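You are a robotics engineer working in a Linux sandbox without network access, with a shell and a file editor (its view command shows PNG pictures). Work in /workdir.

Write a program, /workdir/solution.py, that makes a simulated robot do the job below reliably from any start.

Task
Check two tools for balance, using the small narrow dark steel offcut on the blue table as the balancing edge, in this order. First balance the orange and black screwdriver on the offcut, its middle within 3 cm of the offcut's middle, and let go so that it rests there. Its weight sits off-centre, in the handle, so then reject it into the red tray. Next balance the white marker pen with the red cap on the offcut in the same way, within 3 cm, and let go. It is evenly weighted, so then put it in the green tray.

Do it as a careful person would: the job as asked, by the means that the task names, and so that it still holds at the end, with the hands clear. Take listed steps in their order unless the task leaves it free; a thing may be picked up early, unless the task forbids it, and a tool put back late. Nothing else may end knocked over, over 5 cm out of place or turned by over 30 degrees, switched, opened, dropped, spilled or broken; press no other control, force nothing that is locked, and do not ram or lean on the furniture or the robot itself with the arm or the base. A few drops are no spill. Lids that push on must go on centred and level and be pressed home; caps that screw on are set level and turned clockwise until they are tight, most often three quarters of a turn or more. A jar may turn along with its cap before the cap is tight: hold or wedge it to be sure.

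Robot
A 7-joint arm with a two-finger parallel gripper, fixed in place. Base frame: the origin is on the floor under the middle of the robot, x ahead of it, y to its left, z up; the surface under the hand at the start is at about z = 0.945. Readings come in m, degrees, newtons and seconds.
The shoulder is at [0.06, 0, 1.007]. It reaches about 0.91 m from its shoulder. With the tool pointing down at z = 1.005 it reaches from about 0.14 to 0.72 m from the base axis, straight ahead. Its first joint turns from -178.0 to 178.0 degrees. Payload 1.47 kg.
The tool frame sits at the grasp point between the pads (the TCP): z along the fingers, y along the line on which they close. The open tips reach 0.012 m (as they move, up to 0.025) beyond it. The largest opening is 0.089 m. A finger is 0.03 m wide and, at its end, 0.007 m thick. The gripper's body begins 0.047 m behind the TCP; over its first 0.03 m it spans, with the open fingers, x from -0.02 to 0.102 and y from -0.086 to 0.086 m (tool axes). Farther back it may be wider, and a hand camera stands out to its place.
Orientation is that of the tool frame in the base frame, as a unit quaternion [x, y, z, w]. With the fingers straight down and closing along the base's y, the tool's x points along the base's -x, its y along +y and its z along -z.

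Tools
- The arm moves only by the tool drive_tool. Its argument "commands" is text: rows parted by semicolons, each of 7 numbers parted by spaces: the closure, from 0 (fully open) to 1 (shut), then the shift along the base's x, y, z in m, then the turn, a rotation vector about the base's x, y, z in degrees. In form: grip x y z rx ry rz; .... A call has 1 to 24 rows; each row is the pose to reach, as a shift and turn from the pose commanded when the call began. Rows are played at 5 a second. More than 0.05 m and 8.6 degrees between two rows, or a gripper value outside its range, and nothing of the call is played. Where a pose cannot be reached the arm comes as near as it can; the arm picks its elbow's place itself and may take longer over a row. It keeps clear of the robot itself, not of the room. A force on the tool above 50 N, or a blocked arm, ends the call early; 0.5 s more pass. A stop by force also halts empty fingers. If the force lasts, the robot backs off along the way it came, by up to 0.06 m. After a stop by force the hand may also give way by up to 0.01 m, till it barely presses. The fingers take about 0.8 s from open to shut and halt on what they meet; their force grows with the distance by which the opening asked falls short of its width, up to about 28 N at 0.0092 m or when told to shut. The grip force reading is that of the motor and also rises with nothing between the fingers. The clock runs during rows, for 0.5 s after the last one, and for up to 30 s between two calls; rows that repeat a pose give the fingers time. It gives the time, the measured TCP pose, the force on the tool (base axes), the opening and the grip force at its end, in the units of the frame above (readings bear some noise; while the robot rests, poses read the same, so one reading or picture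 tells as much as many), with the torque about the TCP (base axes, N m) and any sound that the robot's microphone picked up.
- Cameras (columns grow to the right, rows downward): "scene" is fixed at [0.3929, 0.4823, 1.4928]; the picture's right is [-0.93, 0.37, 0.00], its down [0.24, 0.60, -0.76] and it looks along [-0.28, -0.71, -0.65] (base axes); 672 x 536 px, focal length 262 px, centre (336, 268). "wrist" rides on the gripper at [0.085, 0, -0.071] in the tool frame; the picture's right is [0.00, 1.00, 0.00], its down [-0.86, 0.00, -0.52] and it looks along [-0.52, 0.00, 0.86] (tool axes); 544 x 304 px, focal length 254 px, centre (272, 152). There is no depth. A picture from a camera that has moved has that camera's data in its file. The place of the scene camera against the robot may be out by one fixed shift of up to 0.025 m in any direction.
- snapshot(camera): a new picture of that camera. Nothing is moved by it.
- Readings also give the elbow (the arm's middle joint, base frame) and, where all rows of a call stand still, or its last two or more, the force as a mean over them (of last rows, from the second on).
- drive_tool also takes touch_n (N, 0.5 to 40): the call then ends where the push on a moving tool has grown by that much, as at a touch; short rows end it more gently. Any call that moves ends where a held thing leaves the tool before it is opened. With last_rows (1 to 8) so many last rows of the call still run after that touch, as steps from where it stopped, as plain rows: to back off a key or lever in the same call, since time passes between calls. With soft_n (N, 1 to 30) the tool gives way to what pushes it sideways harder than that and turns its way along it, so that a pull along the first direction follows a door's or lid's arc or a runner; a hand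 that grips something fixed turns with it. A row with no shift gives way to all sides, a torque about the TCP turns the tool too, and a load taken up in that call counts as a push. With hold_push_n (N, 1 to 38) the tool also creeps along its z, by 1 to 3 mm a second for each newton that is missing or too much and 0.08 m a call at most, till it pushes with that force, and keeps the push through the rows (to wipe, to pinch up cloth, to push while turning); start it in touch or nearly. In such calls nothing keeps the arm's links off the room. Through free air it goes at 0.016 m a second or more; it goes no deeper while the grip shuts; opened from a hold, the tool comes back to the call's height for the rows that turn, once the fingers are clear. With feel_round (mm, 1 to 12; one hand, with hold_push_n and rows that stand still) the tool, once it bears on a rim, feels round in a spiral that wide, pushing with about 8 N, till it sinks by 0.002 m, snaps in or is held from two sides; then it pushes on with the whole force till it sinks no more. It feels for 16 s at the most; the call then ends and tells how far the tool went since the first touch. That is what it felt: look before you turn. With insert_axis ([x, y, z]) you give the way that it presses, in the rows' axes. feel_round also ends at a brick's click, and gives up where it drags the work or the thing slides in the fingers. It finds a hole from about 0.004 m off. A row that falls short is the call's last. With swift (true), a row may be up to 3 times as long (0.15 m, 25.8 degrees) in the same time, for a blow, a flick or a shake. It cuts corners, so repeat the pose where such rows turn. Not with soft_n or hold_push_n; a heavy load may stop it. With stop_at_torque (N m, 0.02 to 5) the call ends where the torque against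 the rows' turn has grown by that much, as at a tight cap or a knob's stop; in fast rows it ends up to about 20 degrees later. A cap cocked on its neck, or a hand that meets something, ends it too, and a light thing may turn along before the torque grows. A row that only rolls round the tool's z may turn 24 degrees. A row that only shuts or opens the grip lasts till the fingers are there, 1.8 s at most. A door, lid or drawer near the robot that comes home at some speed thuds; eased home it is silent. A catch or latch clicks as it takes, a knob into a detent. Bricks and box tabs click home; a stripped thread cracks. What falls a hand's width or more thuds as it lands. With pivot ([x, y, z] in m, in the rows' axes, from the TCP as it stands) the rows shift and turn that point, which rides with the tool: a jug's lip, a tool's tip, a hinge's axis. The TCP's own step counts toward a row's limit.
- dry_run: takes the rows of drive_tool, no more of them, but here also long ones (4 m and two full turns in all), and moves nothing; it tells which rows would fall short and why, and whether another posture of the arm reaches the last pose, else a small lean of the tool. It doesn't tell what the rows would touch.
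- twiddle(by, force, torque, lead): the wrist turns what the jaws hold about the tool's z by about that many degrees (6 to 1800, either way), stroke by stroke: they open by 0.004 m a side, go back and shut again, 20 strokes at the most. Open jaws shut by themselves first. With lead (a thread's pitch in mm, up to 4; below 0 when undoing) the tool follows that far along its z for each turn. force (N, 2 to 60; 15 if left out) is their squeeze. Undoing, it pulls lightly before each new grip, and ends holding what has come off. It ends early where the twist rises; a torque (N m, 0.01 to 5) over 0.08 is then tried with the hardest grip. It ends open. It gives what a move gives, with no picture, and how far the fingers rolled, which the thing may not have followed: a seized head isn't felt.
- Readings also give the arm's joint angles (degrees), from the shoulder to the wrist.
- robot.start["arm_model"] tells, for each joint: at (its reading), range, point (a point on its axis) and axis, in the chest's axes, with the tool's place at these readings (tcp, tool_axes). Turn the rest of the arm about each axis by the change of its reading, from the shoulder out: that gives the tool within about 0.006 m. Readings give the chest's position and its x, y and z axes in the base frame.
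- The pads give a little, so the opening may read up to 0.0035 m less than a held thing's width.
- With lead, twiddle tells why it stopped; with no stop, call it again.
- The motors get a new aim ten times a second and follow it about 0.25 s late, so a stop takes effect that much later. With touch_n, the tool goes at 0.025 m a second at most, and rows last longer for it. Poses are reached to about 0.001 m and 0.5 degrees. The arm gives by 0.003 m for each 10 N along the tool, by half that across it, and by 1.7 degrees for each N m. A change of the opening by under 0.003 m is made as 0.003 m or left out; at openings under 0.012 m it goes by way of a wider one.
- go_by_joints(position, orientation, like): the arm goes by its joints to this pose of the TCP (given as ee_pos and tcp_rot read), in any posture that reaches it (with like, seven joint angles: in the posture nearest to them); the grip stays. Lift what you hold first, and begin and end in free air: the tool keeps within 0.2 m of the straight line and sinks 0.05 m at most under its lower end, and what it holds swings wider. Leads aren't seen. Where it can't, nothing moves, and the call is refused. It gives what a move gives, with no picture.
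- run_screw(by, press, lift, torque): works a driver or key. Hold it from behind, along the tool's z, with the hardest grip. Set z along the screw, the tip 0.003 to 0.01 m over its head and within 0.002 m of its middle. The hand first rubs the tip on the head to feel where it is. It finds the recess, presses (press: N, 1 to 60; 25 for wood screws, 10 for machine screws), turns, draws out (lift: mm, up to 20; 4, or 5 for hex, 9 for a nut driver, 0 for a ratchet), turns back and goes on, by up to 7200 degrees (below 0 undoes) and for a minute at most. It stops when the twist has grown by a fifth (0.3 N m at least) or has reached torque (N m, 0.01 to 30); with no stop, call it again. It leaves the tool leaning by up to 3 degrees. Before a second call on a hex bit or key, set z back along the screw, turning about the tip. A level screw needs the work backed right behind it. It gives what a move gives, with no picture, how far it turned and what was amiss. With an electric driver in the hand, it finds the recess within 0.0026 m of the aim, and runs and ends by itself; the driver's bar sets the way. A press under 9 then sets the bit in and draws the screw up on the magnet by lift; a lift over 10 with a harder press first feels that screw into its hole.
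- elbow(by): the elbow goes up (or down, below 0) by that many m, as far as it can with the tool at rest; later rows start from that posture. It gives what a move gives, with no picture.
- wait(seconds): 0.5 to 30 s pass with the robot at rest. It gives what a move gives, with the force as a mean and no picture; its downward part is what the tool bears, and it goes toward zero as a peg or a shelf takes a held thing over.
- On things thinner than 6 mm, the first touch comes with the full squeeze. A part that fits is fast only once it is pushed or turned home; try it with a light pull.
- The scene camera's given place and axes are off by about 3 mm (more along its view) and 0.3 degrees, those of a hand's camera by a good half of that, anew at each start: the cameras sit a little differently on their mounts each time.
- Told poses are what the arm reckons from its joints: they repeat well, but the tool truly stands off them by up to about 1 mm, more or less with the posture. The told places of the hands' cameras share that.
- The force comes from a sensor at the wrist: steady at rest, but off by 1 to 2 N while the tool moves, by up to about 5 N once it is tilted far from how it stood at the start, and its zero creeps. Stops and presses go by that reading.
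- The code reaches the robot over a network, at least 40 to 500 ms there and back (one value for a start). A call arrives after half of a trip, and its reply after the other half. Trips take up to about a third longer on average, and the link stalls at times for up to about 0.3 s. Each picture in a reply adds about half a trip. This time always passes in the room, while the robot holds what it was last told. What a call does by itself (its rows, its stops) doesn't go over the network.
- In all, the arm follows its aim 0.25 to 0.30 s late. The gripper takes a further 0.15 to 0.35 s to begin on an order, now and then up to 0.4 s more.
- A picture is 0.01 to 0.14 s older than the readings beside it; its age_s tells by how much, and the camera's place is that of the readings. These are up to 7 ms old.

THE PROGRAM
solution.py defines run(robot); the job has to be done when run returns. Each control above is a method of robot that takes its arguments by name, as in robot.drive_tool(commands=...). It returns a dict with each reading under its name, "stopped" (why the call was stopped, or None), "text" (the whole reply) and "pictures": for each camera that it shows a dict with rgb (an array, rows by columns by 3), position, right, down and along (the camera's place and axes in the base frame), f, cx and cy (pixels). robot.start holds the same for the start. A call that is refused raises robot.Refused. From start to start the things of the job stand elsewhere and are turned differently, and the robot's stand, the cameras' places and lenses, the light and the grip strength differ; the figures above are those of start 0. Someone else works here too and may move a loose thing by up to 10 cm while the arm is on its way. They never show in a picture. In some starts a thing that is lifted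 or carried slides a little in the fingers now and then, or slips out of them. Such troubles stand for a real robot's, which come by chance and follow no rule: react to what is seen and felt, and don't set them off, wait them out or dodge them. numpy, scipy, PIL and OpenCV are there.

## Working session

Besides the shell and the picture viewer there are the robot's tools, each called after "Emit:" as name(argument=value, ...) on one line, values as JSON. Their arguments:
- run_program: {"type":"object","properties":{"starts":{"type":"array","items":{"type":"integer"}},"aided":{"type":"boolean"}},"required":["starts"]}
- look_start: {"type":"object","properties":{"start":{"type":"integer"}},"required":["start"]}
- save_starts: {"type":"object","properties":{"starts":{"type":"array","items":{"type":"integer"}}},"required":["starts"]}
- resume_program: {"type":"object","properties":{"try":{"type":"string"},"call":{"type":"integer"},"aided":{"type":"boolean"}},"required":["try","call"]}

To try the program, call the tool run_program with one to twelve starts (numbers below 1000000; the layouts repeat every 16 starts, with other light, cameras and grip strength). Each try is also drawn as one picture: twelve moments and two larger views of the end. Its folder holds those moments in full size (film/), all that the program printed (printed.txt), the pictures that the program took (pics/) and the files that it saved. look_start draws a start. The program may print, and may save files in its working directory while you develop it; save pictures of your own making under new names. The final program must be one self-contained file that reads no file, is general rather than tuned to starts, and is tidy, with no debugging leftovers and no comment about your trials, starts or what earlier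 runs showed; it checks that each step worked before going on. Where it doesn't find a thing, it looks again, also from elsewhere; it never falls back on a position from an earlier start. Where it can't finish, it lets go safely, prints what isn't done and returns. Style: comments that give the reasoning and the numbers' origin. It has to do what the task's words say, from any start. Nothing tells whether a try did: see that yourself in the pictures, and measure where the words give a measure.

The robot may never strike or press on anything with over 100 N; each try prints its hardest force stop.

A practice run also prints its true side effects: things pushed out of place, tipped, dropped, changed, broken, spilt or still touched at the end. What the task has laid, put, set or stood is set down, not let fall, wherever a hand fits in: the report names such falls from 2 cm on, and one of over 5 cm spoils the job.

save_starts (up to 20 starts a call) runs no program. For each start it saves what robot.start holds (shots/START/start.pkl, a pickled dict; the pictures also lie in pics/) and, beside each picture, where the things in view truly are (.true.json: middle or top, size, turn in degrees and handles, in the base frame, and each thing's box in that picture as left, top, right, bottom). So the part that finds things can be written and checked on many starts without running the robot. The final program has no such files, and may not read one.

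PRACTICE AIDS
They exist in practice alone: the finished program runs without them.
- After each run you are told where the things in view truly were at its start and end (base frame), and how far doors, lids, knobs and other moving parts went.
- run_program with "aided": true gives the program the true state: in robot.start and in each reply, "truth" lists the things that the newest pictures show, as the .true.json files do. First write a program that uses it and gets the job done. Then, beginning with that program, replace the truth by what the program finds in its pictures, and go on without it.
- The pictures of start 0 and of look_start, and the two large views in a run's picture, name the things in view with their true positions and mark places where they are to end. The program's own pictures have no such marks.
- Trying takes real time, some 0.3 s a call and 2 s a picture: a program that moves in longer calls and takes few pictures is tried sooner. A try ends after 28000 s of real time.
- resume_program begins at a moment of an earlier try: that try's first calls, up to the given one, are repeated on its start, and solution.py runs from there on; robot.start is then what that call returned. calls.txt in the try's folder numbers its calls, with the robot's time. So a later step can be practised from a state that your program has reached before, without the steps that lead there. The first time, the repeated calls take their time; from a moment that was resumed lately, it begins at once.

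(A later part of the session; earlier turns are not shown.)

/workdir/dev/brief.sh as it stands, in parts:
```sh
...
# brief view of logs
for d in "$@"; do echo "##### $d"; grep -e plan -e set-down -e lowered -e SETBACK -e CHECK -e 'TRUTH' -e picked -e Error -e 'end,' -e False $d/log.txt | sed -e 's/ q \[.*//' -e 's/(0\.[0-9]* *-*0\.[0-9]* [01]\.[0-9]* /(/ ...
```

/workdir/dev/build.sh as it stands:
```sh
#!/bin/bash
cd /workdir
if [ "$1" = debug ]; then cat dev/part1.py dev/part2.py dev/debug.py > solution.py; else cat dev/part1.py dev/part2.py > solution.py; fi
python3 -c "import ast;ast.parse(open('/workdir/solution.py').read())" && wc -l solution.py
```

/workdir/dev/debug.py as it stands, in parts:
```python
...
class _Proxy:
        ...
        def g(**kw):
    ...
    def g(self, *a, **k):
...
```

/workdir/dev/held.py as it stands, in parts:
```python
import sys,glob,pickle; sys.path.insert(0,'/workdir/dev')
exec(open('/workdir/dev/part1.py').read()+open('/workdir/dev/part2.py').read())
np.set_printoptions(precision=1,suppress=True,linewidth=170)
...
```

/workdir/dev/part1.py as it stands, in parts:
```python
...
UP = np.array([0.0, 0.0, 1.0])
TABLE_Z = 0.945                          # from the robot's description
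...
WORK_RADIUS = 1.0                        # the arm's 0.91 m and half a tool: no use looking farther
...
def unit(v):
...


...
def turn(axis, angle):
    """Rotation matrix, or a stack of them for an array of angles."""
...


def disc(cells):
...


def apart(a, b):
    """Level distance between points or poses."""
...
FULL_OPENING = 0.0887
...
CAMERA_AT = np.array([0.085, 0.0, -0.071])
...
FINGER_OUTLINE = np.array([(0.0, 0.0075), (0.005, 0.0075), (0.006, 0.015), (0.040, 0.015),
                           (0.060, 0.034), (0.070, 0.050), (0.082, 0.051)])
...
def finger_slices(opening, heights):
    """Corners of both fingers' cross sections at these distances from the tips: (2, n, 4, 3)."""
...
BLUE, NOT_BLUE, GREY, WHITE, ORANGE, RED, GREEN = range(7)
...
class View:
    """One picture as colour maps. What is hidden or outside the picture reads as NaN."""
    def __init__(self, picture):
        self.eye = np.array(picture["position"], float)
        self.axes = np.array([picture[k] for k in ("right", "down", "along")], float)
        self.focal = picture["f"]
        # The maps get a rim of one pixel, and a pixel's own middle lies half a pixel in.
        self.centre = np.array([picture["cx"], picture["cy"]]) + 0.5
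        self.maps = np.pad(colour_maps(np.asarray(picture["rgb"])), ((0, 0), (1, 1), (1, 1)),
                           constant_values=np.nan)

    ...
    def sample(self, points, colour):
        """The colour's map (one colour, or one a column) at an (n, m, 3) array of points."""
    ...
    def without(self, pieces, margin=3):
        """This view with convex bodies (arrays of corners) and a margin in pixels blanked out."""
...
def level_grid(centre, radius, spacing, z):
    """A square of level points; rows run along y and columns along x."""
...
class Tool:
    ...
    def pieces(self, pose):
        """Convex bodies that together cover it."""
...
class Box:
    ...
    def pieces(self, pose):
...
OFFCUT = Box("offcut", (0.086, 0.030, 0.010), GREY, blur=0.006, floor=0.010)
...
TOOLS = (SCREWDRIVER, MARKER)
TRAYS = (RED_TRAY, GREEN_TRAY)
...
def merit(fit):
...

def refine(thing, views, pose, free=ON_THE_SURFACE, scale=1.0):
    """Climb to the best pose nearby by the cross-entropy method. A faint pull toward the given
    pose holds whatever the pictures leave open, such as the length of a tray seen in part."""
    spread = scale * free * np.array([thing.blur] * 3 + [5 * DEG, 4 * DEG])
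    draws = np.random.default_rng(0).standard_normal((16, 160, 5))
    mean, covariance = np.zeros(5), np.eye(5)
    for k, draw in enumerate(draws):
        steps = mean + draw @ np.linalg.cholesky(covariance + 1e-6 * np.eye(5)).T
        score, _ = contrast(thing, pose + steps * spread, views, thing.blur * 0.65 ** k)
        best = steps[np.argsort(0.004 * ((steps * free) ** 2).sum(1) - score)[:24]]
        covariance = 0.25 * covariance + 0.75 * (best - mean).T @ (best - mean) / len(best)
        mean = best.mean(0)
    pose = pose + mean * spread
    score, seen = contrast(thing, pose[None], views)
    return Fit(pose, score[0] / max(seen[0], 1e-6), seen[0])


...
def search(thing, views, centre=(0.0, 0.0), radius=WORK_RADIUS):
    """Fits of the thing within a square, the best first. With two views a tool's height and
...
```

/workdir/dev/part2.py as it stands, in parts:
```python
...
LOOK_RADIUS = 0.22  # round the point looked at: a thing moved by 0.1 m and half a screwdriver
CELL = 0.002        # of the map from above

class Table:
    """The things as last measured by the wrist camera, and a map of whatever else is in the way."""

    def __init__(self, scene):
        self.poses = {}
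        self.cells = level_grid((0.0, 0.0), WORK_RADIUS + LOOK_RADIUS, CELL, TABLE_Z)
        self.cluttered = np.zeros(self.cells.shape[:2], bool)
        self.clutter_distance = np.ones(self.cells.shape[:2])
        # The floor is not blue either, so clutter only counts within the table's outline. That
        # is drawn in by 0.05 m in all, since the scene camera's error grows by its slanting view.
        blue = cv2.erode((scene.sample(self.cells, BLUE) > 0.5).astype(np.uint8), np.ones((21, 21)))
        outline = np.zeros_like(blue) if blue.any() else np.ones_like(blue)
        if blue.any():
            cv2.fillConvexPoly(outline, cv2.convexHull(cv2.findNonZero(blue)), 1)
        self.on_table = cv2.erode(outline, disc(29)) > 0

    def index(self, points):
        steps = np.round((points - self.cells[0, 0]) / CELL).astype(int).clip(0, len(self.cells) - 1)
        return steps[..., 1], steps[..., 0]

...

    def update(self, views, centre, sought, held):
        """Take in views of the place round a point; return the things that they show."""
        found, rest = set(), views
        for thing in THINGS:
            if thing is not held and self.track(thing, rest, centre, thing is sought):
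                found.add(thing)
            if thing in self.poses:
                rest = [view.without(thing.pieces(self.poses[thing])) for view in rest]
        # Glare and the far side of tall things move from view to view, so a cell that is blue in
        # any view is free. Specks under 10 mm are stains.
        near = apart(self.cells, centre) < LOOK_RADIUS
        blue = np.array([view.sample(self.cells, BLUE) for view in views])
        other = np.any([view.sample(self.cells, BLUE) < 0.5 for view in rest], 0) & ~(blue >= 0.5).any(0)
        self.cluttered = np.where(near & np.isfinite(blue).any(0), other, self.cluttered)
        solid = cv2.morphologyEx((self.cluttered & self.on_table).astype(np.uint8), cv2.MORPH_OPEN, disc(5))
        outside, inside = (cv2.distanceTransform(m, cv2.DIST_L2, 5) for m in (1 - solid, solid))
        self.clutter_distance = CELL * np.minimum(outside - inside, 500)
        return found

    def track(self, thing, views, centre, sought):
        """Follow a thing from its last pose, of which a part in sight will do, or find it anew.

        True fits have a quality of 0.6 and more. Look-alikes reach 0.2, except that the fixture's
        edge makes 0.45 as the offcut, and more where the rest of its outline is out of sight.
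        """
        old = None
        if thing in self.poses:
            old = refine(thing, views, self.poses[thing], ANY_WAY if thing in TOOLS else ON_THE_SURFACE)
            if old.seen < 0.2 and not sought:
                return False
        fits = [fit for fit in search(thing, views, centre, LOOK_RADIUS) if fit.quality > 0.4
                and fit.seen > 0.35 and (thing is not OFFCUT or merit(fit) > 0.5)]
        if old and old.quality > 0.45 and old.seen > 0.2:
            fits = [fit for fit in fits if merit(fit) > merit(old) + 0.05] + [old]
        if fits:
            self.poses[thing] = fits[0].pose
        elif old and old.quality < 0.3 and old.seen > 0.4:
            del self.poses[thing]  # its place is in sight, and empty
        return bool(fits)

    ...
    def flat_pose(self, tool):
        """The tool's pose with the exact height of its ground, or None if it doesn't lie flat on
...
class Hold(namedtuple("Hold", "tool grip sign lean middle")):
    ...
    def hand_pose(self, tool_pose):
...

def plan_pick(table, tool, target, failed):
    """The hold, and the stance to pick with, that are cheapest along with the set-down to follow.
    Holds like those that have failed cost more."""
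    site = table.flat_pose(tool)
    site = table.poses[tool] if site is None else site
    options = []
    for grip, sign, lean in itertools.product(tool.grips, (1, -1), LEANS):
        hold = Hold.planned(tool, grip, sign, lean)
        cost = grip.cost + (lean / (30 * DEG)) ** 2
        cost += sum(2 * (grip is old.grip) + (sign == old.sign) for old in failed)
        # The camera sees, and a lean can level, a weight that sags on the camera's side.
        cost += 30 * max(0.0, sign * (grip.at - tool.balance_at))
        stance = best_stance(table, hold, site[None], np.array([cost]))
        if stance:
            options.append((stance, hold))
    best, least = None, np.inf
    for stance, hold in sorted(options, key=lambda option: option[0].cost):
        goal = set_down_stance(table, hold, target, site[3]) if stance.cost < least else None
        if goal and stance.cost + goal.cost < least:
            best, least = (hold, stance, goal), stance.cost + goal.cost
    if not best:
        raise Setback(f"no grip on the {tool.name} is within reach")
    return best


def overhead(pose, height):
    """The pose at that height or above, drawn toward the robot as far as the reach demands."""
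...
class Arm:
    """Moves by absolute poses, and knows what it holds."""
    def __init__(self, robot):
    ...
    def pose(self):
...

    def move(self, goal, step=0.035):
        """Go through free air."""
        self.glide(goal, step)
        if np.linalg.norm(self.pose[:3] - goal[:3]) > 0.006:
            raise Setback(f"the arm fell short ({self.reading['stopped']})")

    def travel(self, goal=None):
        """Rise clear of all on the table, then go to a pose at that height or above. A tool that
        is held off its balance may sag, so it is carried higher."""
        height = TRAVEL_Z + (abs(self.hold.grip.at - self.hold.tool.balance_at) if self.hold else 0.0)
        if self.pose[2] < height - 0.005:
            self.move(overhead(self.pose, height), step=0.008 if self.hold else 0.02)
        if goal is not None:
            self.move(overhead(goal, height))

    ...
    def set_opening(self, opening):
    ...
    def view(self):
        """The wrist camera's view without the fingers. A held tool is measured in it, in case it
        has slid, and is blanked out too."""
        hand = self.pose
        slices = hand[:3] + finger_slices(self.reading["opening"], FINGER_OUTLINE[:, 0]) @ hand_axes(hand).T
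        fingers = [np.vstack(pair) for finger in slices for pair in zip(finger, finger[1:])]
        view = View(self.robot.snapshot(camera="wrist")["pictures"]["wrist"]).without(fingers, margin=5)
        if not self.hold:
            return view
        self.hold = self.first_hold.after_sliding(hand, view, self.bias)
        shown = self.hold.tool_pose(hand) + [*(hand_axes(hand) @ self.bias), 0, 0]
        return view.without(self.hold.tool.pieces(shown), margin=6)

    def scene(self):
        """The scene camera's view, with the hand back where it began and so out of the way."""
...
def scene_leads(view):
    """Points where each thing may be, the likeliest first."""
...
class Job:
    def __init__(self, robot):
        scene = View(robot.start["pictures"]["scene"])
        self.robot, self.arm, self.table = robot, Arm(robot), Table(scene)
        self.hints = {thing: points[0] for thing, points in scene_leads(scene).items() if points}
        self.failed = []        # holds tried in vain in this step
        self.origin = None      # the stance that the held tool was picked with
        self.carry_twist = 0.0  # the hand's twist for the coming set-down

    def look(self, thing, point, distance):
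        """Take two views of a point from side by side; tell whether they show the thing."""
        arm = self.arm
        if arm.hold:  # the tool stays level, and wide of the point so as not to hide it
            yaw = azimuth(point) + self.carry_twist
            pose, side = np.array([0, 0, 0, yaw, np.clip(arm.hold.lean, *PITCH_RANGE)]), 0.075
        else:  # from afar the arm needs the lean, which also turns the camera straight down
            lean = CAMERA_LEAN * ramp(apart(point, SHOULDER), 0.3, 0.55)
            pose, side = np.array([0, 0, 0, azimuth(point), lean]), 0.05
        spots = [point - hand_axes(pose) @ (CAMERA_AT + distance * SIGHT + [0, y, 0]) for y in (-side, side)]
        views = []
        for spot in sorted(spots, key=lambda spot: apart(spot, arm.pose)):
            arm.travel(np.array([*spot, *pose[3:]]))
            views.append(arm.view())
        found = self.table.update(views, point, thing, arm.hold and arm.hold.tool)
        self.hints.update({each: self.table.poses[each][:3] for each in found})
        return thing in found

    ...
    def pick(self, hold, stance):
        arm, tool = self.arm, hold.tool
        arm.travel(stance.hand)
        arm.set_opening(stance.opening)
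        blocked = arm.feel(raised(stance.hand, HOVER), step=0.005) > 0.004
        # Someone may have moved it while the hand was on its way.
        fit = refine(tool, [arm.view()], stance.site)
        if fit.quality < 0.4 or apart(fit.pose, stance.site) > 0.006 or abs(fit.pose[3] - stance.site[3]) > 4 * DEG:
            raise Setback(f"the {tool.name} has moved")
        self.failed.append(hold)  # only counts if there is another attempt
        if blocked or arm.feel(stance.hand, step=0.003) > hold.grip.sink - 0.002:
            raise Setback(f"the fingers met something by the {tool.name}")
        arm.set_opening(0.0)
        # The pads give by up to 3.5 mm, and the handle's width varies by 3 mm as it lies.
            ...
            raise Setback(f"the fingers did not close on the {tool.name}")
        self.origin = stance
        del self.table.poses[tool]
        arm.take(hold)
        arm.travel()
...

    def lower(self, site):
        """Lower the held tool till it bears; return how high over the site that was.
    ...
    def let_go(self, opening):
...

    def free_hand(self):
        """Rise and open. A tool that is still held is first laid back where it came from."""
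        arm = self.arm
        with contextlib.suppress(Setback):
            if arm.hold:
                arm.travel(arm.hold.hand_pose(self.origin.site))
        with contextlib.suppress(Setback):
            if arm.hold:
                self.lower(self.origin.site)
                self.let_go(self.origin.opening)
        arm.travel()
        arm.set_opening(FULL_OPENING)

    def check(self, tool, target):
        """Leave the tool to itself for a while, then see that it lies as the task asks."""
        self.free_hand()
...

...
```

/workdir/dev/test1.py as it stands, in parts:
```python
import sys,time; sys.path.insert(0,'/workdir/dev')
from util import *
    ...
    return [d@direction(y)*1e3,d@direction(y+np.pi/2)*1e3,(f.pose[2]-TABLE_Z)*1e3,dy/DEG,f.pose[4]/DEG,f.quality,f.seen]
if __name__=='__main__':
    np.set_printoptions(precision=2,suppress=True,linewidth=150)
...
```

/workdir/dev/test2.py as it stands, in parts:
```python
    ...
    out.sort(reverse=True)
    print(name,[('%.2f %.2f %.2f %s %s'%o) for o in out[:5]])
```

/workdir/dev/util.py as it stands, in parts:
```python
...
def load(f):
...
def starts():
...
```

View /tmp/m.png

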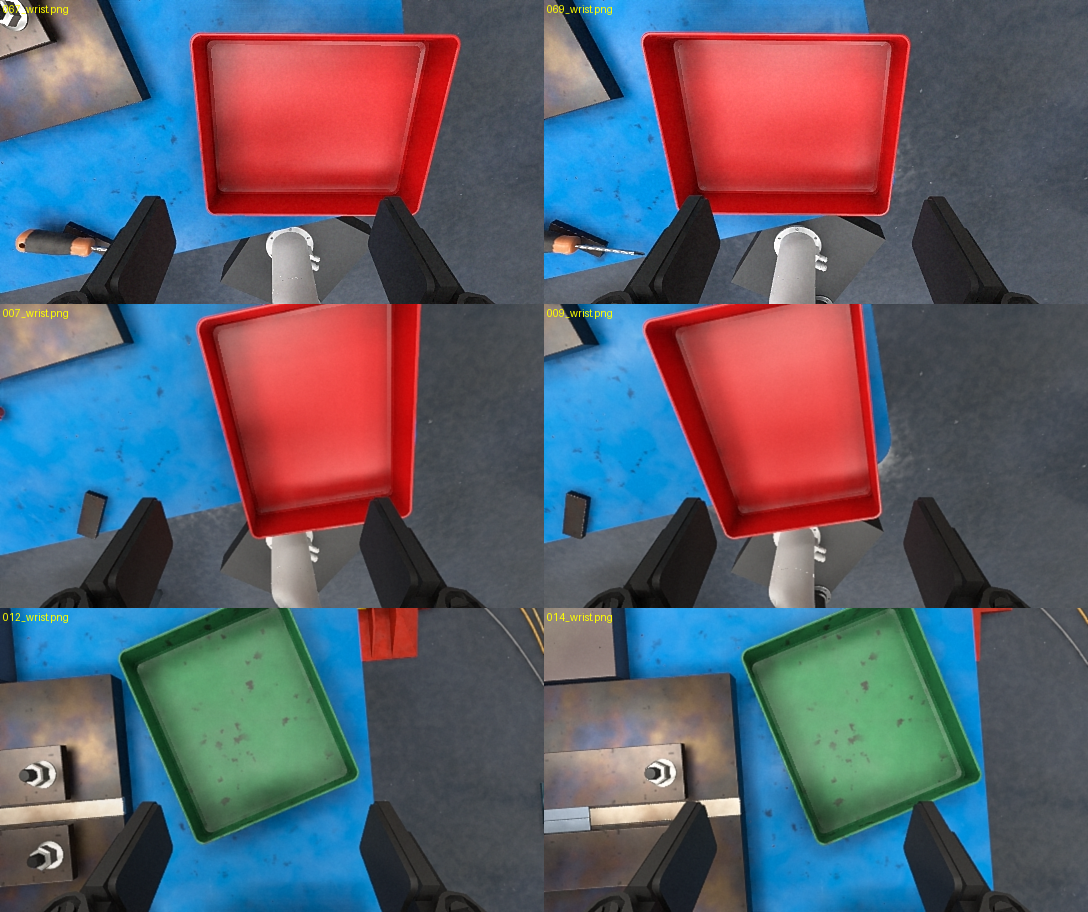

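```bash
cd /workdir; python3 - <<'E'
s=open('dev/part1.py').read()
s=s.replace('''def refine(thing''','''def stands_free(pose, views):
    """The fixture's dark side has the offcut's edges, but table along only one of its flanks."""
    flanks = np.array([[(x, y, 0) for x in np.linspace(-0.035, 0.035, 8)] for y in (-0.025, 0.025)])
    blue = np.hstack([view.sample(pose[:3] + flanks @ turn(UP, pose[3]).T, BLUE) for view in views])
    return (blue > 0.5).sum(1).min() >= 4


def refine(thing''')
open('dev/part1.py','w').write(s)
E
cat > dev/test8.py <<'E'
import sys,glob,re; sys.path.insert(0,'/workdir/dev')
exec(open('/workdir/dev/part1.py').read()+open('/workdir/dev/part2.py').read())
from util import load
from multiprocessing import Pool
def view(f):
    p=load(f); r,a=p['right'],p['along']; y=r; 
    d=p['down']; x=-0.86*d-0.52*a; z=-0.52*d+0.86*a; R=np.stack([unit(x),y,unit(z)],1)
    tcp=p['position']-R@CAMERA_AT; fingers=[]
    for o in (0.0887,):
        sl=tcp+finger_slices(o,FINGER_OUTLINE[:,0])@R.T
        fingers+=[np.vstack(q) for g in sl for q in zip(g,g[1:])]
    return View(p).without(fingers,5),tcp
def one(d):
    log=open(d+'/log.txt').read()
    m=re.search(r'located offcut \((\S+) (\S+) (\S+) yaw (\S+)',log); true=np.array([float(m[1]),float(m[2])])
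    snaps=[int(l.split()[0]) for l in open(d+'/calls.txt') if 'snapshot' in l]
    files=sorted(f for f in glob.glob(d+'/pics/*.png') if '/000_' not in f)
    assert len(files)==len(snaps)
    out=[]; held=set(int(m[1]) for m in re.finditer(r'\[ *(\d+) +\S+\]   held',log))
    for m in re.finditer(r'\[ *(\d+) +\S+\]   look (\D+) \[ *(\S+) +(\S+) +',log):
        k=int(m[1])
        if k in held or k not in snaps: continue
        i=snaps.index(k); vs=[view(f)[0] for f in files[i-1:i+1]]; c=np.array([float(m[3]),float(m[4]),0.95])
        rest=vs
        for th in (*TOOLS,*TRAYS):
            f=[x for x in search(th,rest,c,LOOK_RADIUS) if x.quality>0.4 and x.seen>0.35]
            if f: rest=[v.without(th.pieces(f[0].pose)) for v in rest]
        for f in search(OFFCUT,rest,c,LOOK_RADIUS):
            if f.quality>0.4 and f.seen>0.35: out.append((d[5:],k,m[2],apart(f.pose,true)<0.02,f.quality,f.seen,stands_free(f.pose,rest),f.pose[:2].round(2)))
    return out
if __name__=='__main__':
    R=sum(Pool(8).map(one,sorted(glob.glob(sys.argv[1]))),[])
    T=[r for r in R if r[3]]; F=[r for r in R if not r[3]]
    print(len(T),'true',len(F),'false; false with merit>0.5:',len(set((r[0],r[1]) for r in F if r[4]*r[5]>0.5)))
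    seen=set()
    for r in R:
        if (r[3] and not r[6]) or (not r[3] and r[6]) or (r[3] and r[2]=='offcut' and r[4]*r[5]<0.6):
            if r[:4] not in seen: print(*r[:4],'%.2f %.2f'%r[4:6],*r[6:])
            seen.add(r[:4])
E
nproc; time OMP_NUM_THREADS=1 python3 dev/test8.py 'runs/01[12]_*'
```

```text
2
272 true 437 false; false with merit>0.5: 12
011_start1 86 screwdriver False 0.60 0.53 True [ 0.39 -0.1 ]
011_start3 58 screwdriver False 0.42 0.55 True [0.61 0.03]
011_start7 54 red tray False 0.43 0.56 True [ 0.44 -0.14]
011_start9 54 red tray True 0.95 0.41 False [ 0.45 -0.09]
011_start9 86 screwdriver False 0.62 0.48 True [ 0.47 -0.09]
012_start11 67 screwdriver False 0.46 0.62 True [ 0.52 -0.13]
012_start12 99 offcut True 0.57 1.00 True [ 0.52 -0.15]
012_start2 54 red tray True 0.57 0.48 False [ 0.45 -0.18]
012_start20 52 screwdriver True 0.90 0.55 False [ 0.46 -0.02]
012_start20 68 offcut True 0.60 1.00 True [ 0.46 -0.03]
012_start20 72 screwdriver True 0.90 0.42 False [ 0.46 -0.02]
012_start20 100 screwdriver True 0.89 0.44 False [ 0.46 -0.02]
012_start20 111 screwdriver True 0.90 0.44 False [ 0.46 -0.02]
012_start20 111 screwdriver False 0.43 0.72 True [ 0.46 -0.05]
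012_start22 58 screwdriver False 0.45 0.47 True [ 0.43 -0.1 ]
012_start22 86 screwdriver False 0.54 0.50 True [ 0.44 -0.1 ]
012_start26 133 green tray True 0.61 0.48 False [ 0.36 -0.43]
real	2m25.971s
user	4m35.971s
sys	0m7.420s
```

```bash
cd /workdir; python3 - <<'E'
s=open('dev/part2.py').read()
old=s[s.index("        True fits have a quality of 0.6"):s.index("        old = None\n")]
s=s.replace(old,'''        True fits have a quality of 0.6 and more. Look-alikes reach 0.2, except that the
        screwdriver's rims make a merit of 0.35 as the offcut.
        """
''')
s=s.replace('''        fits = [fit for fit in search(thing, views, centre, LOOK_RADIUS) if fit.quality > 0.4
                and fit.seen > 0.35 and (thing is not OFFCUT or merit(fit) > 0.5)]
''','''        fits = [fit for fit in search(thing, views, centre, LOOK_RADIUS) if fit.quality > 0.4 and fit.seen > 0.35]
        if thing is OFFCUT:
            fits = [fit for fit in fits if merit(fit) > 0.45 and stands_free(fit.pose, views)]
''')
s=s.replace('''    Holds like those that have failed cost more."""
    site = table.flat_pose(tool)
    site = table.poses[tool] if site is None else site
''','''    A hold costs more if one like it has failed with the tool lying as it does now."""
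    site = table.flat_pose(tool)
    site = table.poses[tool] if site is None else site
    failed = [hold for hold, stance in tried if apart(stance.site, site) < 0.01]
''')
s=s.replace("def plan_pick(table, tool, target, failed):","def plan_pick(table, tool, target, tried):")
s=s.replace("        self.failed = []        # holds tried in vain in this step\n        self.origin = None      # the stance that the held tool was picked with\n",
            "        self.tried = []         # the hold and stance of each pick in this step\n")
s=s.replace("        self.failed.append(hold)  # only counts if there is another attempt\n","")
s=s.replace("        arm, tool = self.arm, hold.tool\n        arm.travel(stance.hand)\n","        arm, tool = self.arm, hold.tool\n        self.tried.append((hold, stance))\n        arm.travel(stance.hand)\n")
s=s.replace("        self.origin = stance\n","")
s=s.replace("self.failed","self.tried")
old=s[s.index("    def free_hand(self):"):s.index("    def check(self")]
s=s.replace(old,'''    def free_hand(self):
        """Rise and open. A tool that is still held is first laid back where it came from."""
        arm = self.arm
        if arm.hold:
            origin = self.tried[-1][1]
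            with contextlib.suppress(Setback):
                arm.travel(arm.hold.hand_pose(origin.site))
            with contextlib.suppress(Setback):
                if arm.hold:
                    self.lower(origin.site)
                    self.let_go(origin.opening)
        arm.travel()
        arm.set_opening(FULL_OPENING)

''')
open('dev/part2.py','w').write(s)
E
grep -n -e tried -e failed -e origin dev/part2.py; dev/build.sh debug
```

```text
222:def plan_pick(table, tool, target, tried):
224:    A hold costs more if one like it has failed with the tool lying as it does now."""
227:    failed = [hold for hold, stance in tried if apart(stance.site, site) < 0.01]
232:        cost += sum(2 * (grip is old.grip) + (sign == old.sign) for old in failed)
388:        self.tried = []         # the hold and stance of each pick in this step
436:        self.tried.append((hold, stance))
497:            origin = self.tried[-1][1]
499:                arm.travel(arm.hold.hand_pose(origin.site))
502:                    self.lower(origin.site)
503:                    self.let_go(origin.opening)
527:        hold, stance, goal = plan_pick(self.table, tool, target, self.tried)
535:        self.tried = []
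1085 solution.py
```

View /workdir/runs/012_start20/film.png

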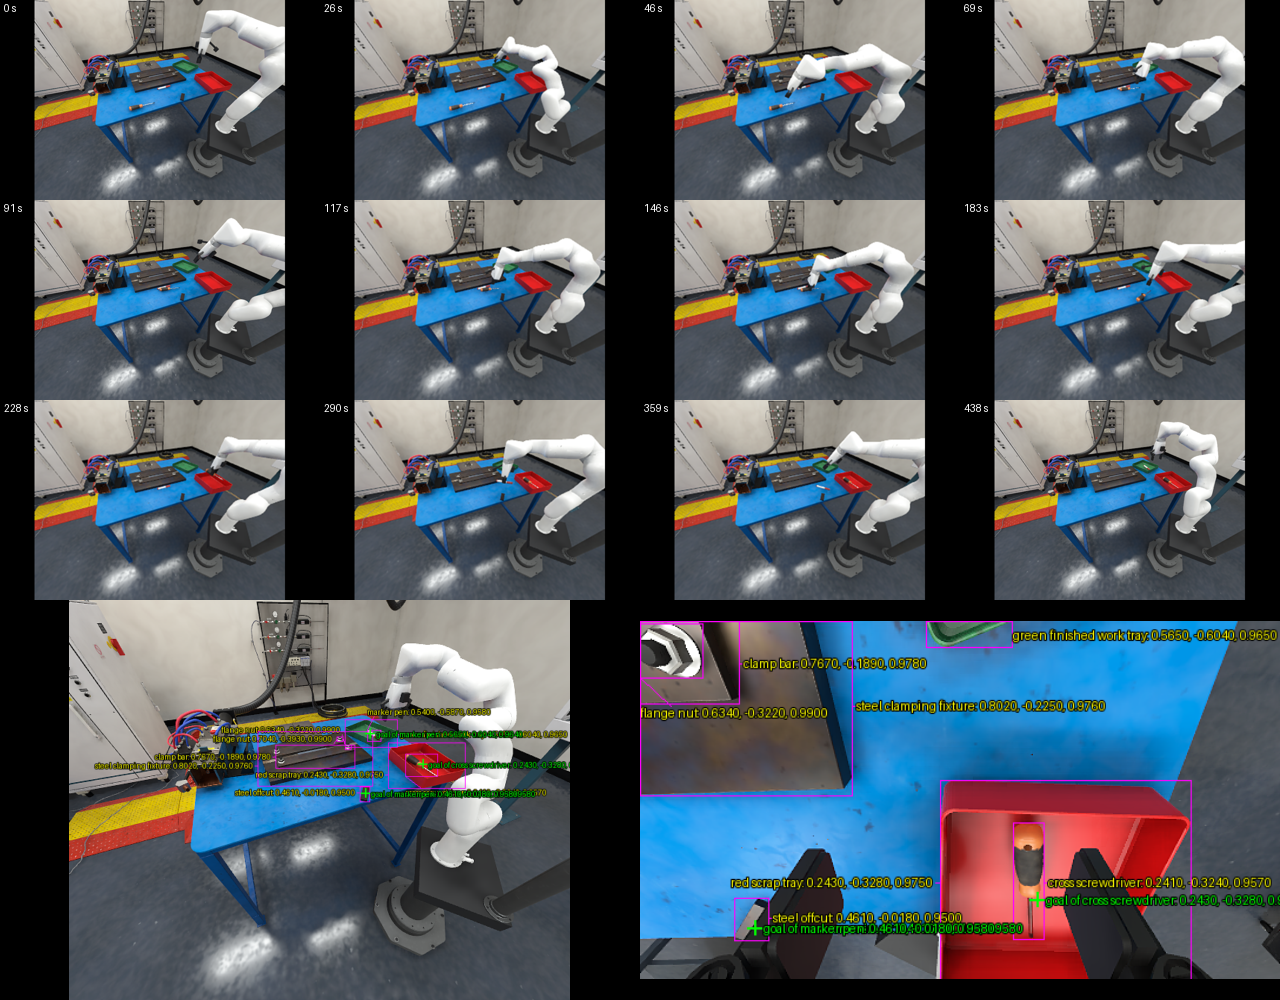

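```bash
cd /workdir; python3 - <<'E'
s=open('dev/part2.py').read()
s=s.replace('''        self.on_table = cv2.erode(outline, disc(29)) > 0
''','''        self.on_table = cv2.erode(outline, disc(29)) > 0
        # 0.12 m from the edge, which is half way to the fixture.
        self.inner = self.cells[cv2.erode(outline, disc(99)) > 0, :2]
''')
s=s.replace('''    def update(self, views''','''    def inland(self, pose):
        """The nearest pose from which a tool that slips would not fall or roll off the table."""
        nearest = self.inner[apart(self.inner, pose).argmin()] if len(self.inner) else pose[:2]
        return np.array([*nearest, *pose[2:]])

    def update(self, views''')
s=s.replace('''        views = []
        for spot in sorted(''','''        if arm.hold:
            spots = [self.table.inland(spot) for spot in spots]
            arm.travel(self.table.inland(arm.pose))
        views = []
        for spot in sorted(''')
s=s.replace('''    def move(self, goal, step=0.035):''','''    def move(self, goal, step):''')
s=s.replace('''        is held off its balance may sag, so it is carried higher."""''','''        is held off its balance may sag, so it is carried higher. Any tool is carried gently
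        (0.1 m/s), so that it would not be thrown far if it slipped."""''')
s=s.replace('''            self.move(overhead(goal, height))''','''            self.move(overhead(goal, height), step=0.02 if self.hold else 0.035)''')
open('dev/part2.py','w').write(s)
E
dev/build.sh debug; cat > /tmp/t.py <<'E'
import sys,glob; sys.path.insert(0,'/workdir/dev')
exec(open('/workdir/dev/part1.py').read()+open('/workdir/dev/part2.py').read())
from util import starts
import time
for s in starts()[:16]:
    t=time.time(); T=Table(View(s['start']['pictures']['scene'])); t=time.time()-t
    u=(T.inner[:,0]-T.inner[:,1])/2**.5; v=(T.inner[:,0]+T.inner[:,1])/2**.5
    out=[]
    for k,n in [('steel offcut','off'),('red scrap tray','red'),('green finished work tray','grn'),('marker pen','mk'),('cross screwdriver','sd')]:
        if k in s['truth']:
            c=np.array(s['truth'][k]['centre']); out.append('%s %3.0f'%(n,1e3*apart(T.inland(c),c)))
    print(s['n'],'%.2fs u %.2f..%.2f v %.2f..%.2f'%(t,u.min(),u.max(),v.min(),v.max()),*out)
E
python3 /tmp/t.py
```

```text
1096 solution.py
0 0.42s u 0.34..0.95 v -0.05..0.64 off  36 red  57 grn   6 mk  30 sd   1
1 0.33s u 0.39..0.99 v -0.08..0.84 off  59 red 151 grn   1 mk  30 sd   1
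2 0.28s u 0.43..0.90 v -0.01..0.89 off   1 red 150 grn  57 mk  57 sd  35
3 0.30s u 0.42..1.03 v -0.08..0.84 off   1 red 129 grn   1 mk  22 sd   1
4 0.30s u 0.43..1.06 v -0.07..0.86 off  94 red 159 grn   1 mk   0 sd  68
5 0.29s u -0.08..0.80 v 0.27..1.08 off   1 red  55 grn   1 mk   0 sd   0
7 0.29s u 0.43..0.97 v -0.02..0.94 off   1 red 113 grn  30 mk   0 sd  10
8 0.36s u 0.49..1.12 v -0.14..0.80 off   0 red  85 grn   1 mk  62 sd   1
9 0.30s u 0.43..0.97 v -0.06..0.88 off  52 red  26 grn   1 mk   1 sd   0
10 0.30s u 0.43..1.01 v -0.17..0.77 off   1 red  16 grn  13 mk  16 sd   1
11 0.30s u 0.43..1.06 v -0.09..0.84 off   1 red 130 grn   0 mk  73 sd  28
12 0.33s u 0.43..0.92 v -0.07..0.85 off   1 red 134 grn  67 mk  86 sd  78
13 0.33s u 0.43..1.06 v -0.08..0.89 off   1 red  11 grn   1 mk  40 sd   1
14 0.37s u 0.38..1.02 v -0.07..0.89 off  26 red 151 grn   0 mk  64 sd   1
15 0.29s u 0.42..1.05 v -0.07..0.86 off 128 red 169 grn   1 mk  21 sd  69
16 0.30s u 0.37..0.86 v -0.07..0.86 off  54 red 114 grn  49 mk  38 sd   0
```

```bash
cd /workdir; python3 - <<'E'
s=open('dev/part2.py').read()
a=s.index("    def __init__(self, scene):\n        self.poses = {}"); b=s.index("    def index(self")
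s=s[:a]+'''    def __init__(self, scene, trays):
        self.poses = {}
        self.cells = level_grid((0.0, 0.0), WORK_RADIUS + LOOK_RADIUS, CELL, TABLE_Z)
        self.cluttered = np.zeros(self.cells.shape[:2], bool)
        self.clutter_distance = np.ones(self.cells.shape[:2])
        # The floor is not blue either, so clutter only counts within the table's outline. That
        # is drawn in by 0.05 m in all, since the scene camera's error grows by its slanting view.
        outline = convex(cv2.erode((scene.sample(self.cells, BLUE) > 0.5).astype(np.uint8), np.ones((21, 21))))
        self.on_table = cv2.erode(outline, disc(29)) > 0
        # Tools are carried 0.12 m in from the edge, half way to the fixture, or over the trays.
        inner = cv2.erode(outline, disc(99))
        for point in trays:
            inner[self.index(point)] = 1
        self.inner = self.cells[convex(inner) > 0, :2]

'''+s[b:]
s=s.replace('''        nearest = self.inner[apart(self.inner, pose).argmin()] if len(self.inner) else pose[:2]
        return np.array([*nearest, *pose[2:]])
''','''        return np.array([*self.inner[apart(self.inner, pose).argmin()], *pose[2:]])
''')
s=s.replace('''class Table:
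''','''def convex(mask):
    """The filled convex hull of a mask. An empty one tells nothing, and so rules out no cell."""
    if not mask.any():
        return np.ones_like(mask)
    return cv2.fillConvexPoly(np.zeros_like(mask), cv2.convexHull(cv2.findNonZero(mask)), 1)


class Table:
''')
s=s.replace('''        self.robot, self.arm, self.table = robot, Arm(robot), Table(scene)
        self.hints = {thing: points[0] for thing, points in scene_leads(scene).items() if points}
''','''        self.robot, self.arm = robot, Arm(robot)
        self.hints = {thing: points[0] for thing, points in scene_leads(scene).items() if points}
        self.table = Table(scene, [self.hints[tray] for tray in TRAYS if tray in self.hints])
''')
open('dev/part2.py','w').write(s)
t=open('/tmp/t.py').read().replace("T=Table(View(s['start']['pictures']['scene']))","V=View(s['start']['pictures']['scene']); L=scene_leads(V); T=Table(V,[L[x][0] for x in TRAYS if L[x]])")
open('/tmp/t.py','w').write(t)
E
dev/build.sh debug; python3 /tmp/t.py
```

```text
1103 solution.py
0 6.18s u 0.34..0.95 v -0.05..0.64 off  35 red  17 grn   6 mk  30 sd   1
1 5.06s u 0.38..0.99 v -0.08..0.84 off  52 red  11 grn   1 mk  29 sd   1
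2 6.08s u 0.43..0.90 v -0.03..0.89 off   1 red   6 grn   1 mk  52 sd  32
3 5.12s u 0.42..1.03 v -0.08..0.84 off   1 red   1 grn   1 mk  21 sd   1
4 5.68s u 0.41..1.06 v -0.07..0.86 off  78 red   5 grn   1 mk   0 sd  62
5 5.80s u -0.08..0.80 v 0.27..1.08 off   1 red   6 grn   1 mk   0 sd   0
7 5.55s u 0.43..0.97 v -0.02..0.94 off   1 red  11 grn  10 mk   0 sd  10
8 3.86s u 0.48..1.12 v -0.14..0.80 off   0 red  13 grn   1 mk  58 sd   1
9 5.30s u 0.42..0.97 v -0.06..0.88 off  39 red   9 grn   1 mk   1 sd   0
10 5.50s u 0.42..1.01 v -0.17..0.77 off   1 red   4 grn   1 mk  11 sd   1
11 5.82s u 0.43..1.06 v -0.09..0.84 off   1 red   1 grn   0 mk  73 sd  28
12 6.71s u 0.38..0.92 v -0.09..0.85 off   1 red   0 grn   1 mk  77 sd  54
13 2.66s u 0.42..1.06 v -0.08..0.89 off   1 red   1 grn   1 mk  36 sd   1
14 5.70s u 0.37..1.02 v -0.07..0.89 off   1 red   7 grn   0 mk  63 sd   1
15 6.03s u 0.38..1.05 v -0.07..0.86 off  70 red   0 grn   1 mk   1 sd  46
16 4.53s u 0.37..0.86 v -0.07..0.86 off  54 red   0 grn   8 mk  38 sd   0
```

Emit:
run_program(starts=[16,20,31,37,40,41,44,46,49,50], aided=true)

```text
start 16: the program ran to its end; ended at 319 s after 172 calls; force stops 0; side effects: none; picture: runs/013_start16/film.png
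truly, at the start (base frame, m): cross screwdriver middle [0.48, -0.154, 0.96], turned -135.0 degrees; steel offcut middle [0.453, 0.006, 0.95], turned -2.0 degrees; red scrap tray middle [0.246, -0.338, 0.975], turned 29.0 degrees; marker pen middle [0.658, 0.19, 0.954], turned -135.0 degrees; green finished work tray middle [0.497, -0.578, 0.965], turned -92.0 degrees; flange nut middle [0.598, -0.287, 0.99], turned -135.0 degrees; clamp bar middle [0.731, -0.154, 0.978], turned -135.0 degrees; steel coupon middle [0.74, -0.163, 0.971], turned -135.0 degrees
truly, at the end (base frame, m): cross screwdriver middle [0.245, -0.339, 0.964], turned 159.0 degrees; steel offcut middle [0.453, 0.006, 0.95], turned -2.0 degrees; red scrap tray middle [0.246, -0.338, 0.975], turned 29.0 degrees; marker pen middle [0.497, -0.58, 0.958], turned -52.0 degrees; green finished work tray middle [0.497, -0.578, 0.965], turned -92.0 degrees; flange nut middle [0.598, -0.287, 0.99], turned -135.0 degrees; flange nut middle [0.669, -0.358, 0.99], turned -135.0 degrees; clamp bar middle [0.731, -0.154, 0.978], turned -135.0 degrees; steel clamping fixture middle [0.767, -0.189, 0.976], turned -135.0 degrees

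start 20: the program ran to its end; ended at 343 s after 191 calls; force stops 0; side effects: none; picture: runs/013_start20/film.png
truly, at the start (base frame, m): cross screwdriver middle [0.725, 0.211, 0.96], turned -135.0 degrees; steel offcut middle [0.461, -0.018, 0.95], turned 95.0 degrees; red scrap tray middle [0.243, -0.328, 0.975], turned -49.0 degrees; marker pen middle [0.658, -0.08, 0.954], turned -135.0 degrees; green finished work tray middle [0.565, -0.604, 0.965], turned 153.0 degrees; flange nut middle [0.634, -0.322, 0.99], turned -135.0 degrees; flange nut middle [0.704, -0.393, 0.99], turned -135.0 degrees; clamp bar middle [0.767, -0.189, 0.978], turned -135.0 degrees; steel coupon middle [0.775, -0.198, 0.971], turned -135.0 degrees
truly, at the end (base frame, m): cross screwdriver middle [0.24, -0.323, 0.964], turned 141.0 degrees; steel offcut middle [0.461, -0.018, 0.95], turned 96.0 degrees; red scrap tray middle [0.243, -0.328, 0.975], turned -49.0 degrees; marker pen middle [0.543, -0.587, 0.958], turned 133.0 degrees; green finished work tray middle [0.565, -0.604, 0.965], turned 153.0 degrees; flange nut middle [0.634, -0.322, 0.99], turned -135.0 degrees; flange nut middle [0.704, -0.393, 0.99], turned -135.0 degrees; clamp bar middle [0.767, -0.189, 0.978], turned -135.0 degrees; steel clamping fixture middle [0.802, -0.225, 0.976], turned -135.0 degrees; steel coupon middle [0.828, -0.251, 0.971], turned -135.0 degrees
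truly, parts that move: cover glass drawer slides from 0 (shut) to 82 (open) mm: -0 at the start, -0 to -0 on the way, -0 at the end
screwdriver to offcut: the screwdriver has moved

start 31: the program ran to its end; ended at 343 s after 171 calls; force stops 0; side effects: none; picture: runs/013_start31/film.png
truly, at the start (base frame, m): cross screwdriver middle [0.525, 0.024, 0.96], turned -135.0 degrees; steel offcut middle [0.357, -0.098, 0.95], turned -112.0 degrees; red scrap tray middle [0.244, -0.302, 0.975], turned -130.0 degrees; marker pen middle [0.454, -0.147, 0.954], turned -135.0 degrees; green finished work tray middle [0.512, -0.581, 0.965], turned -100.0 degrees; flange nut middle [0.634, -0.322, 0.99], turned -135.0 degrees
truly, at the end (base frame, m): cross screwdriver middle [0.243, -0.297, 0.964], turned 99.0 degrees; steel offcut middle [0.357, -0.098, 0.95], turned -112.0 degrees; red scrap tray middle [0.244, -0.302, 0.975], turned -130.0 degrees; marker pen middle [0.517, -0.549, 0.958], turned 130.0 degrees; green finished work tray middle [0.512, -0.581, 0.965], turned -100.0 degrees; flange nut middle [0.634, -0.322, 0.99], turned -135.0 degrees; flange nut middle [0.704, -0.393, 0.99], turned -135.0 degrees; clamp bar middle [0.767, -0.189, 0.978], turned -135.0 degrees; steel clamping fixture middle [0.802, -0.225, 0.976], turned -135.0 degrees; steel coupon middle [0.828, -0.251, 0.971], turned -135.0 degrees; clamp bar middle [0.837, -0.26, 0.978], turned -135.0 degrees

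start 37: the program ran to its end; ended at 260 s after 171 calls; force stops 0; side effects: none; picture: runs/013_start37/film.png
truly, at the start (base frame, m): cross screwdriver middle [0.518, 0.202, 0.96], turned -90.0 degrees; steel offcut middle [0.409, 0.116, 0.95], turned 143.0 degrees; red scrap tray middle [0.506, -0.113, 0.975], turned 158.0 degrees; marker pen middle [0.46, 0.444, 0.954], turned -90.0 degrees; green finished work tray middle [0.82, -0.097, 0.965], turned -77.0 degrees
truly, at the end (base frame, m): cross screwdriver middle [0.502, -0.114, 0.964], turned 167.0 degrees; steel offcut middle [0.409, 0.116, 0.95], turned 143.0 degrees; red scrap tray middle [0.506, -0.113, 0.975], turned 158.0 degrees; marker pen middle [0.821, -0.098, 0.958], turned 174.0 degrees; green finished work tray middle [0.82, -0.097, 0.965], turned -77.0 degrees; flange nut middle [0.676, 0.17, 0.99], turned -90.0 degrees; flange nut middle [0.776, 0.17, 0.99], turned -90.0 degrees; clamp bar middle [0.676, 0.358, 0.978], turned -90.0 degrees; steel coupon middle [0.688, 0.358, 0.971], turned -90.0 degrees; steel clamping fixture middle [0.726, 0.358, 0.976], turned -90.0 degrees

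start 40: the program ran to its end; ended at 297 s after 171 calls; force stops 0; side effects: none; picture: runs/013_start40/film.png
truly, at the start (base frame, m): cross screwdriver middle [0.778, -0.017, 0.96], turned -135.0 degrees; steel offcut middle [0.578, -0.194, 0.95], turned -69.0 degrees; red scrap tray middle [0.27, -0.389, 0.975], turned -44.0 degrees; marker pen middle [0.636, 0.032, 0.954], turned -135.0 degrees; green finished work tray middle [0.506, -0.619, 0.965], turned -32.0 degrees; flange nut middle [0.634, -0.393, 0.99], turned -135.0 degrees
truly, at the end (base frame, m): cross screwdriver middle [0.271, -0.39, 0.964], turned -75.0 degrees; steel offcut middle [0.579, -0.194, 0.95], turned -69.0 degrees; red scrap tray middle [0.27, -0.389, 0.975], turned -44.0 degrees; marker pen middle [0.507, -0.618, 0.958], turned 128.0 degrees; green finished work tray middle [0.506, -0.619, 0.965], turned -32.0 degrees; flange nut middle [0.634, -0.393, 0.99], turned -135.0 degrees; flange nut middle [0.704, -0.464, 0.99], turned -135.0 degrees; clamp bar middle [0.767, -0.26, 0.978], turned -135.0 degrees; steel coupon middle [0.775, -0.269, 0.971], turned -135.0 degrees; steel clamping fixture middle [0.802, -0.295, 0.976], turned -135.0 degrees
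truly, parts that move: cover glass drawer slides from 0 (shut) to 82 (open) mm: -0 at the start, -0 to -0 on the way, -0 at the end

start 41: the program ran to its end; ended at 305 s after 171 calls; force stops 0; side effects: none; picture: runs/013_start41/film.png
truly, at the start (base frame, m): cross screwdriver middle [0.774, 0.066, 0.96], turned -135.0 degrees; steel offcut middle [0.45, -0.095, 0.95], turned 173.0 degrees; red scrap tray middle [0.296, -0.289, 0.975], turned 40.0 degrees; marker pen middle [0.638, 0.013, 0.954], turned -135.0 degrees; green finished work tray middle [0.508, -0.539, 0.965], turned 151.0 degrees
truly, at the end (base frame, m): cross screwdriver middle [0.294, -0.29, 0.964], turned 170.0 degrees; steel offcut middle [0.45, -0.095, 0.95], turned 173.0 degrees; red scrap tray middle [0.296, -0.289, 0.975], turned 40.0 degrees; marker pen middle [0.485, -0.529, 0.958], turned -49.0 degrees; green finished work tray middle [0.508, -0.539, 0.965], turned 151.0 degrees; flange nut middle [0.634, -0.322, 0.99], turned -135.0 degrees; clamp bar middle [0.767, -0.189, 0.978], turned -135.0 degrees; steel coupon middle [0.775, -0.198, 0.971], turned -135.0 degrees; steel clamping fixture middle [0.802, -0.225, 0.976], turned -135.0 degrees; steel coupon middle [0.828, -0.251, 0.971], turned -135.0 degrees; clamp bar middle [0.837, -0.26, 0.978], turned -135.0 degrees
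truly, parts that move: cover glass drawer slides from 0 (shut) to 82 (open) mm: -0 at the start, -0 to -0 on the way, -0 at the end

start 44: the program ran to its end; ended at 255 s after 171 calls; force stops 0; side effects: none; picture: runs/013_start44/film.png
truly, at the start (base frame, m): cross screwdriver middle [0.498, 0.006, 0.96], turned -135.0 degrees; steel offcut middle [0.513, -0.143, 0.95], turned -46.0 degrees; red scrap tray middle [0.26, -0.286, 0.975], turned -132.0 degrees; marker pen middle [0.703, 0.222, 0.954], turned -135.0 degrees; green finished work tray middle [0.449, -0.562, 0.965], turned 136.0 degrees; flange nut middle [0.634, -0.322, 0.99], turned -135.0 degrees
truly, at the end (base frame, m): cross screwdriver middle [0.262, -0.282, 0.964], turned 98.0 degrees; steel offcut middle [0.513, -0.143, 0.95], turned -46.0 degrees; red scrap tray middle [0.26, -0.286, 0.975], turned -132.0 degrees; marker pen middle [0.447, -0.558, 0.958], turned 127.0 degrees; green finished work tray middle [0.449, -0.562, 0.965], turned 136.0 degrees; flange nut middle [0.634, -0.322, 0.99], turned -135.0 degrees; flange nut middle [0.704, -0.393, 0.99], turned -135.0 degrees

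start 46: the program ran to its end; ended at 251 s after 171 calls; force stops 0; side effects: none; picture: runs/013_start46/film.png
truly, at the start (base frame, m): cross screwdriver middle [0.662, 0.04, 0.96], turned -135.0 degrees; steel offcut middle [0.38, -0.159, 0.95], turned -45.0 degrees; red scrap tray middle [0.229, -0.291, 0.975], turned -138.0 degrees; marker pen middle [0.501, 0.057, 0.954], turned -135.0 degrees; green finished work tray middle [0.496, -0.548, 0.965], turned -131.0 degrees; flange nut middle [0.598, -0.287, 0.99], turned -135.0 degrees; clamp bar middle [0.731, -0.154, 0.978], turned -135.0 degrees; steel coupon middle [0.74, -0.163, 0.971], turned -135.0 degrees; flange nut middle [0.669, -0.358, 0.99], turned -135.0 degrees; steel clamping fixture middle [0.767, -0.189, 0.976], turned -135.0 degrees; steel coupon middle [0.793, -0.216, 0.971], turned -135.0 degrees; clamp bar middle [0.802, -0.225, 0.978], turned -135.0 degrees; flange nut middle [0.864, -0.021, 0.99], turned -135.0 degrees
truly, at the end (base frame, m): cross screwdriver middle [0.228, -0.292, 0.964], turned 172.0 degrees; steel offcut middle [0.38, -0.159, 0.95], turned -45.0 degrees; red scrap tray middle [0.229, -0.291, 0.975], turned -138.0 degrees; marker pen middle [0.495, -0.546, 0.958], turned 139.0 degrees; green finished work tray middle [0.496, -0.548, 0.965], turned -131.0 degrees; flange nut middle [0.598, -0.287, 0.99], turned -135.0 degrees; flange nut middle [0.669, -0.358, 0.99], turned -135.0 degrees; clamp bar middle [0.731, -0.154, 0.978], turned -135.0 degrees; steel coupon middle [0.74, -0.163, 0.971], turned -135.0 degrees; steel clamping fixture middle [0.767, -0.189, 0.976], turned -135.0 degrees; steel coupon middle [0.793, -0.216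, 0.971], turned -135.0 degrees; clamp bar middle [0.802, -0.225, 0.978], turned -135.0 degrees

start 49: the program ran to its end; ended at 271 s after 171 calls; force stops 0; side effects: none; picture: runs/013_start49/film.png
truly, at the start (base frame, m): cross screwdriver middle [0.706, 0.095, 0.96], turned -135.0 degrees; steel offcut middle [0.388, -0.078, 0.95], turned 100.0 degrees; red scrap tray middle [0.214, -0.302, 0.975], turned 33.0 degrees; marker pen middle [0.625, 0.116, 0.954], turned -135.0 degrees; green finished work tray middle [0.451, -0.492, 0.965], turned -39.0 degrees; flange nut middle [0.598, -0.287, 0.99], turned -135.0 degrees
truly, at the end (base frame, m): cross screwdriver middle [0.216, -0.297, 0.964], turned 82.0 degrees; steel offcut middle [0.388, -0.078, 0.95], turned 100.0 degrees; red scrap tray middle [0.214, -0.302, 0.975], turned 33.0 degrees; marker pen middle [0.446, -0.485, 0.958], turned 140.0 degrees; green finished work tray middle [0.451, -0.492, 0.965], turned -39.0 degrees; flange nut middle [0.598, -0.287, 0.99], turned -135.0 degrees; flange nut middle [0.669, -0.358, 0.99], turned -135.0 degrees; clamp bar middle [0.731, -0.154, 0.978], turned -135.0 degrees; steel coupon middle [0.74, -0.163, 0.971], turned -135.0 degrees; steel clamping fixture middle [0.767, -0.189, 0.976], turned -135.0 degrees; steel coupon middle [0.793, -0.216, 0.971], turned -135.0 degrees; clamp bar middle [0.802, -0.225, 0.978], turned -135.0 degrees
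truly, parts that move: cover glass drawer slides from 0 (shut) to 82 (open) mm: -0 at the start, -0 to -0 on the way, -0 at the end

start 50: the program ran to its end; ended at 275 s after 171 calls; force stops 0; side effects: none; picture: runs/013_start50/film.png
truly, at the start (base frame, m): cross screwdriver middle [0.747, 0.182, 0.96], turned -135.0 degrees; steel offcut middle [0.469, -0.182, 0.95], turned 0.0 degrees; red scrap tray middle [0.278, -0.315, 0.975], turned -36.0 degrees; marker pen middle [0.59, 0.055, 0.954], turned -135.0 degrees; green finished work tray middle [0.535, -0.539, 0.965], turned -33.0 degrees; flange nut middle [0.669, -0.287, 0.99], turned -135.0 degrees
truly, at the end (base frame, m): cross screwdriver middle [0.275, -0.312, 0.964], turned 134.0 degrees; steel offcut middle [0.469, -0.181, 0.95], turned 0.0 degrees; red scrap tray middle [0.278, -0.315, 0.975], turned -36.0 degrees; marker pen middle [0.538, -0.543, 0.958], turned -54.0 degrees; green finished work tray middle [0.535, -0.539, 0.965], turned -33.0 degrees
truly, parts that move: cover glass drawer slides from 0 (shut) to 82 (open) mm: -0 at the start, -0 to -0 on the way, -0 at the end
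```

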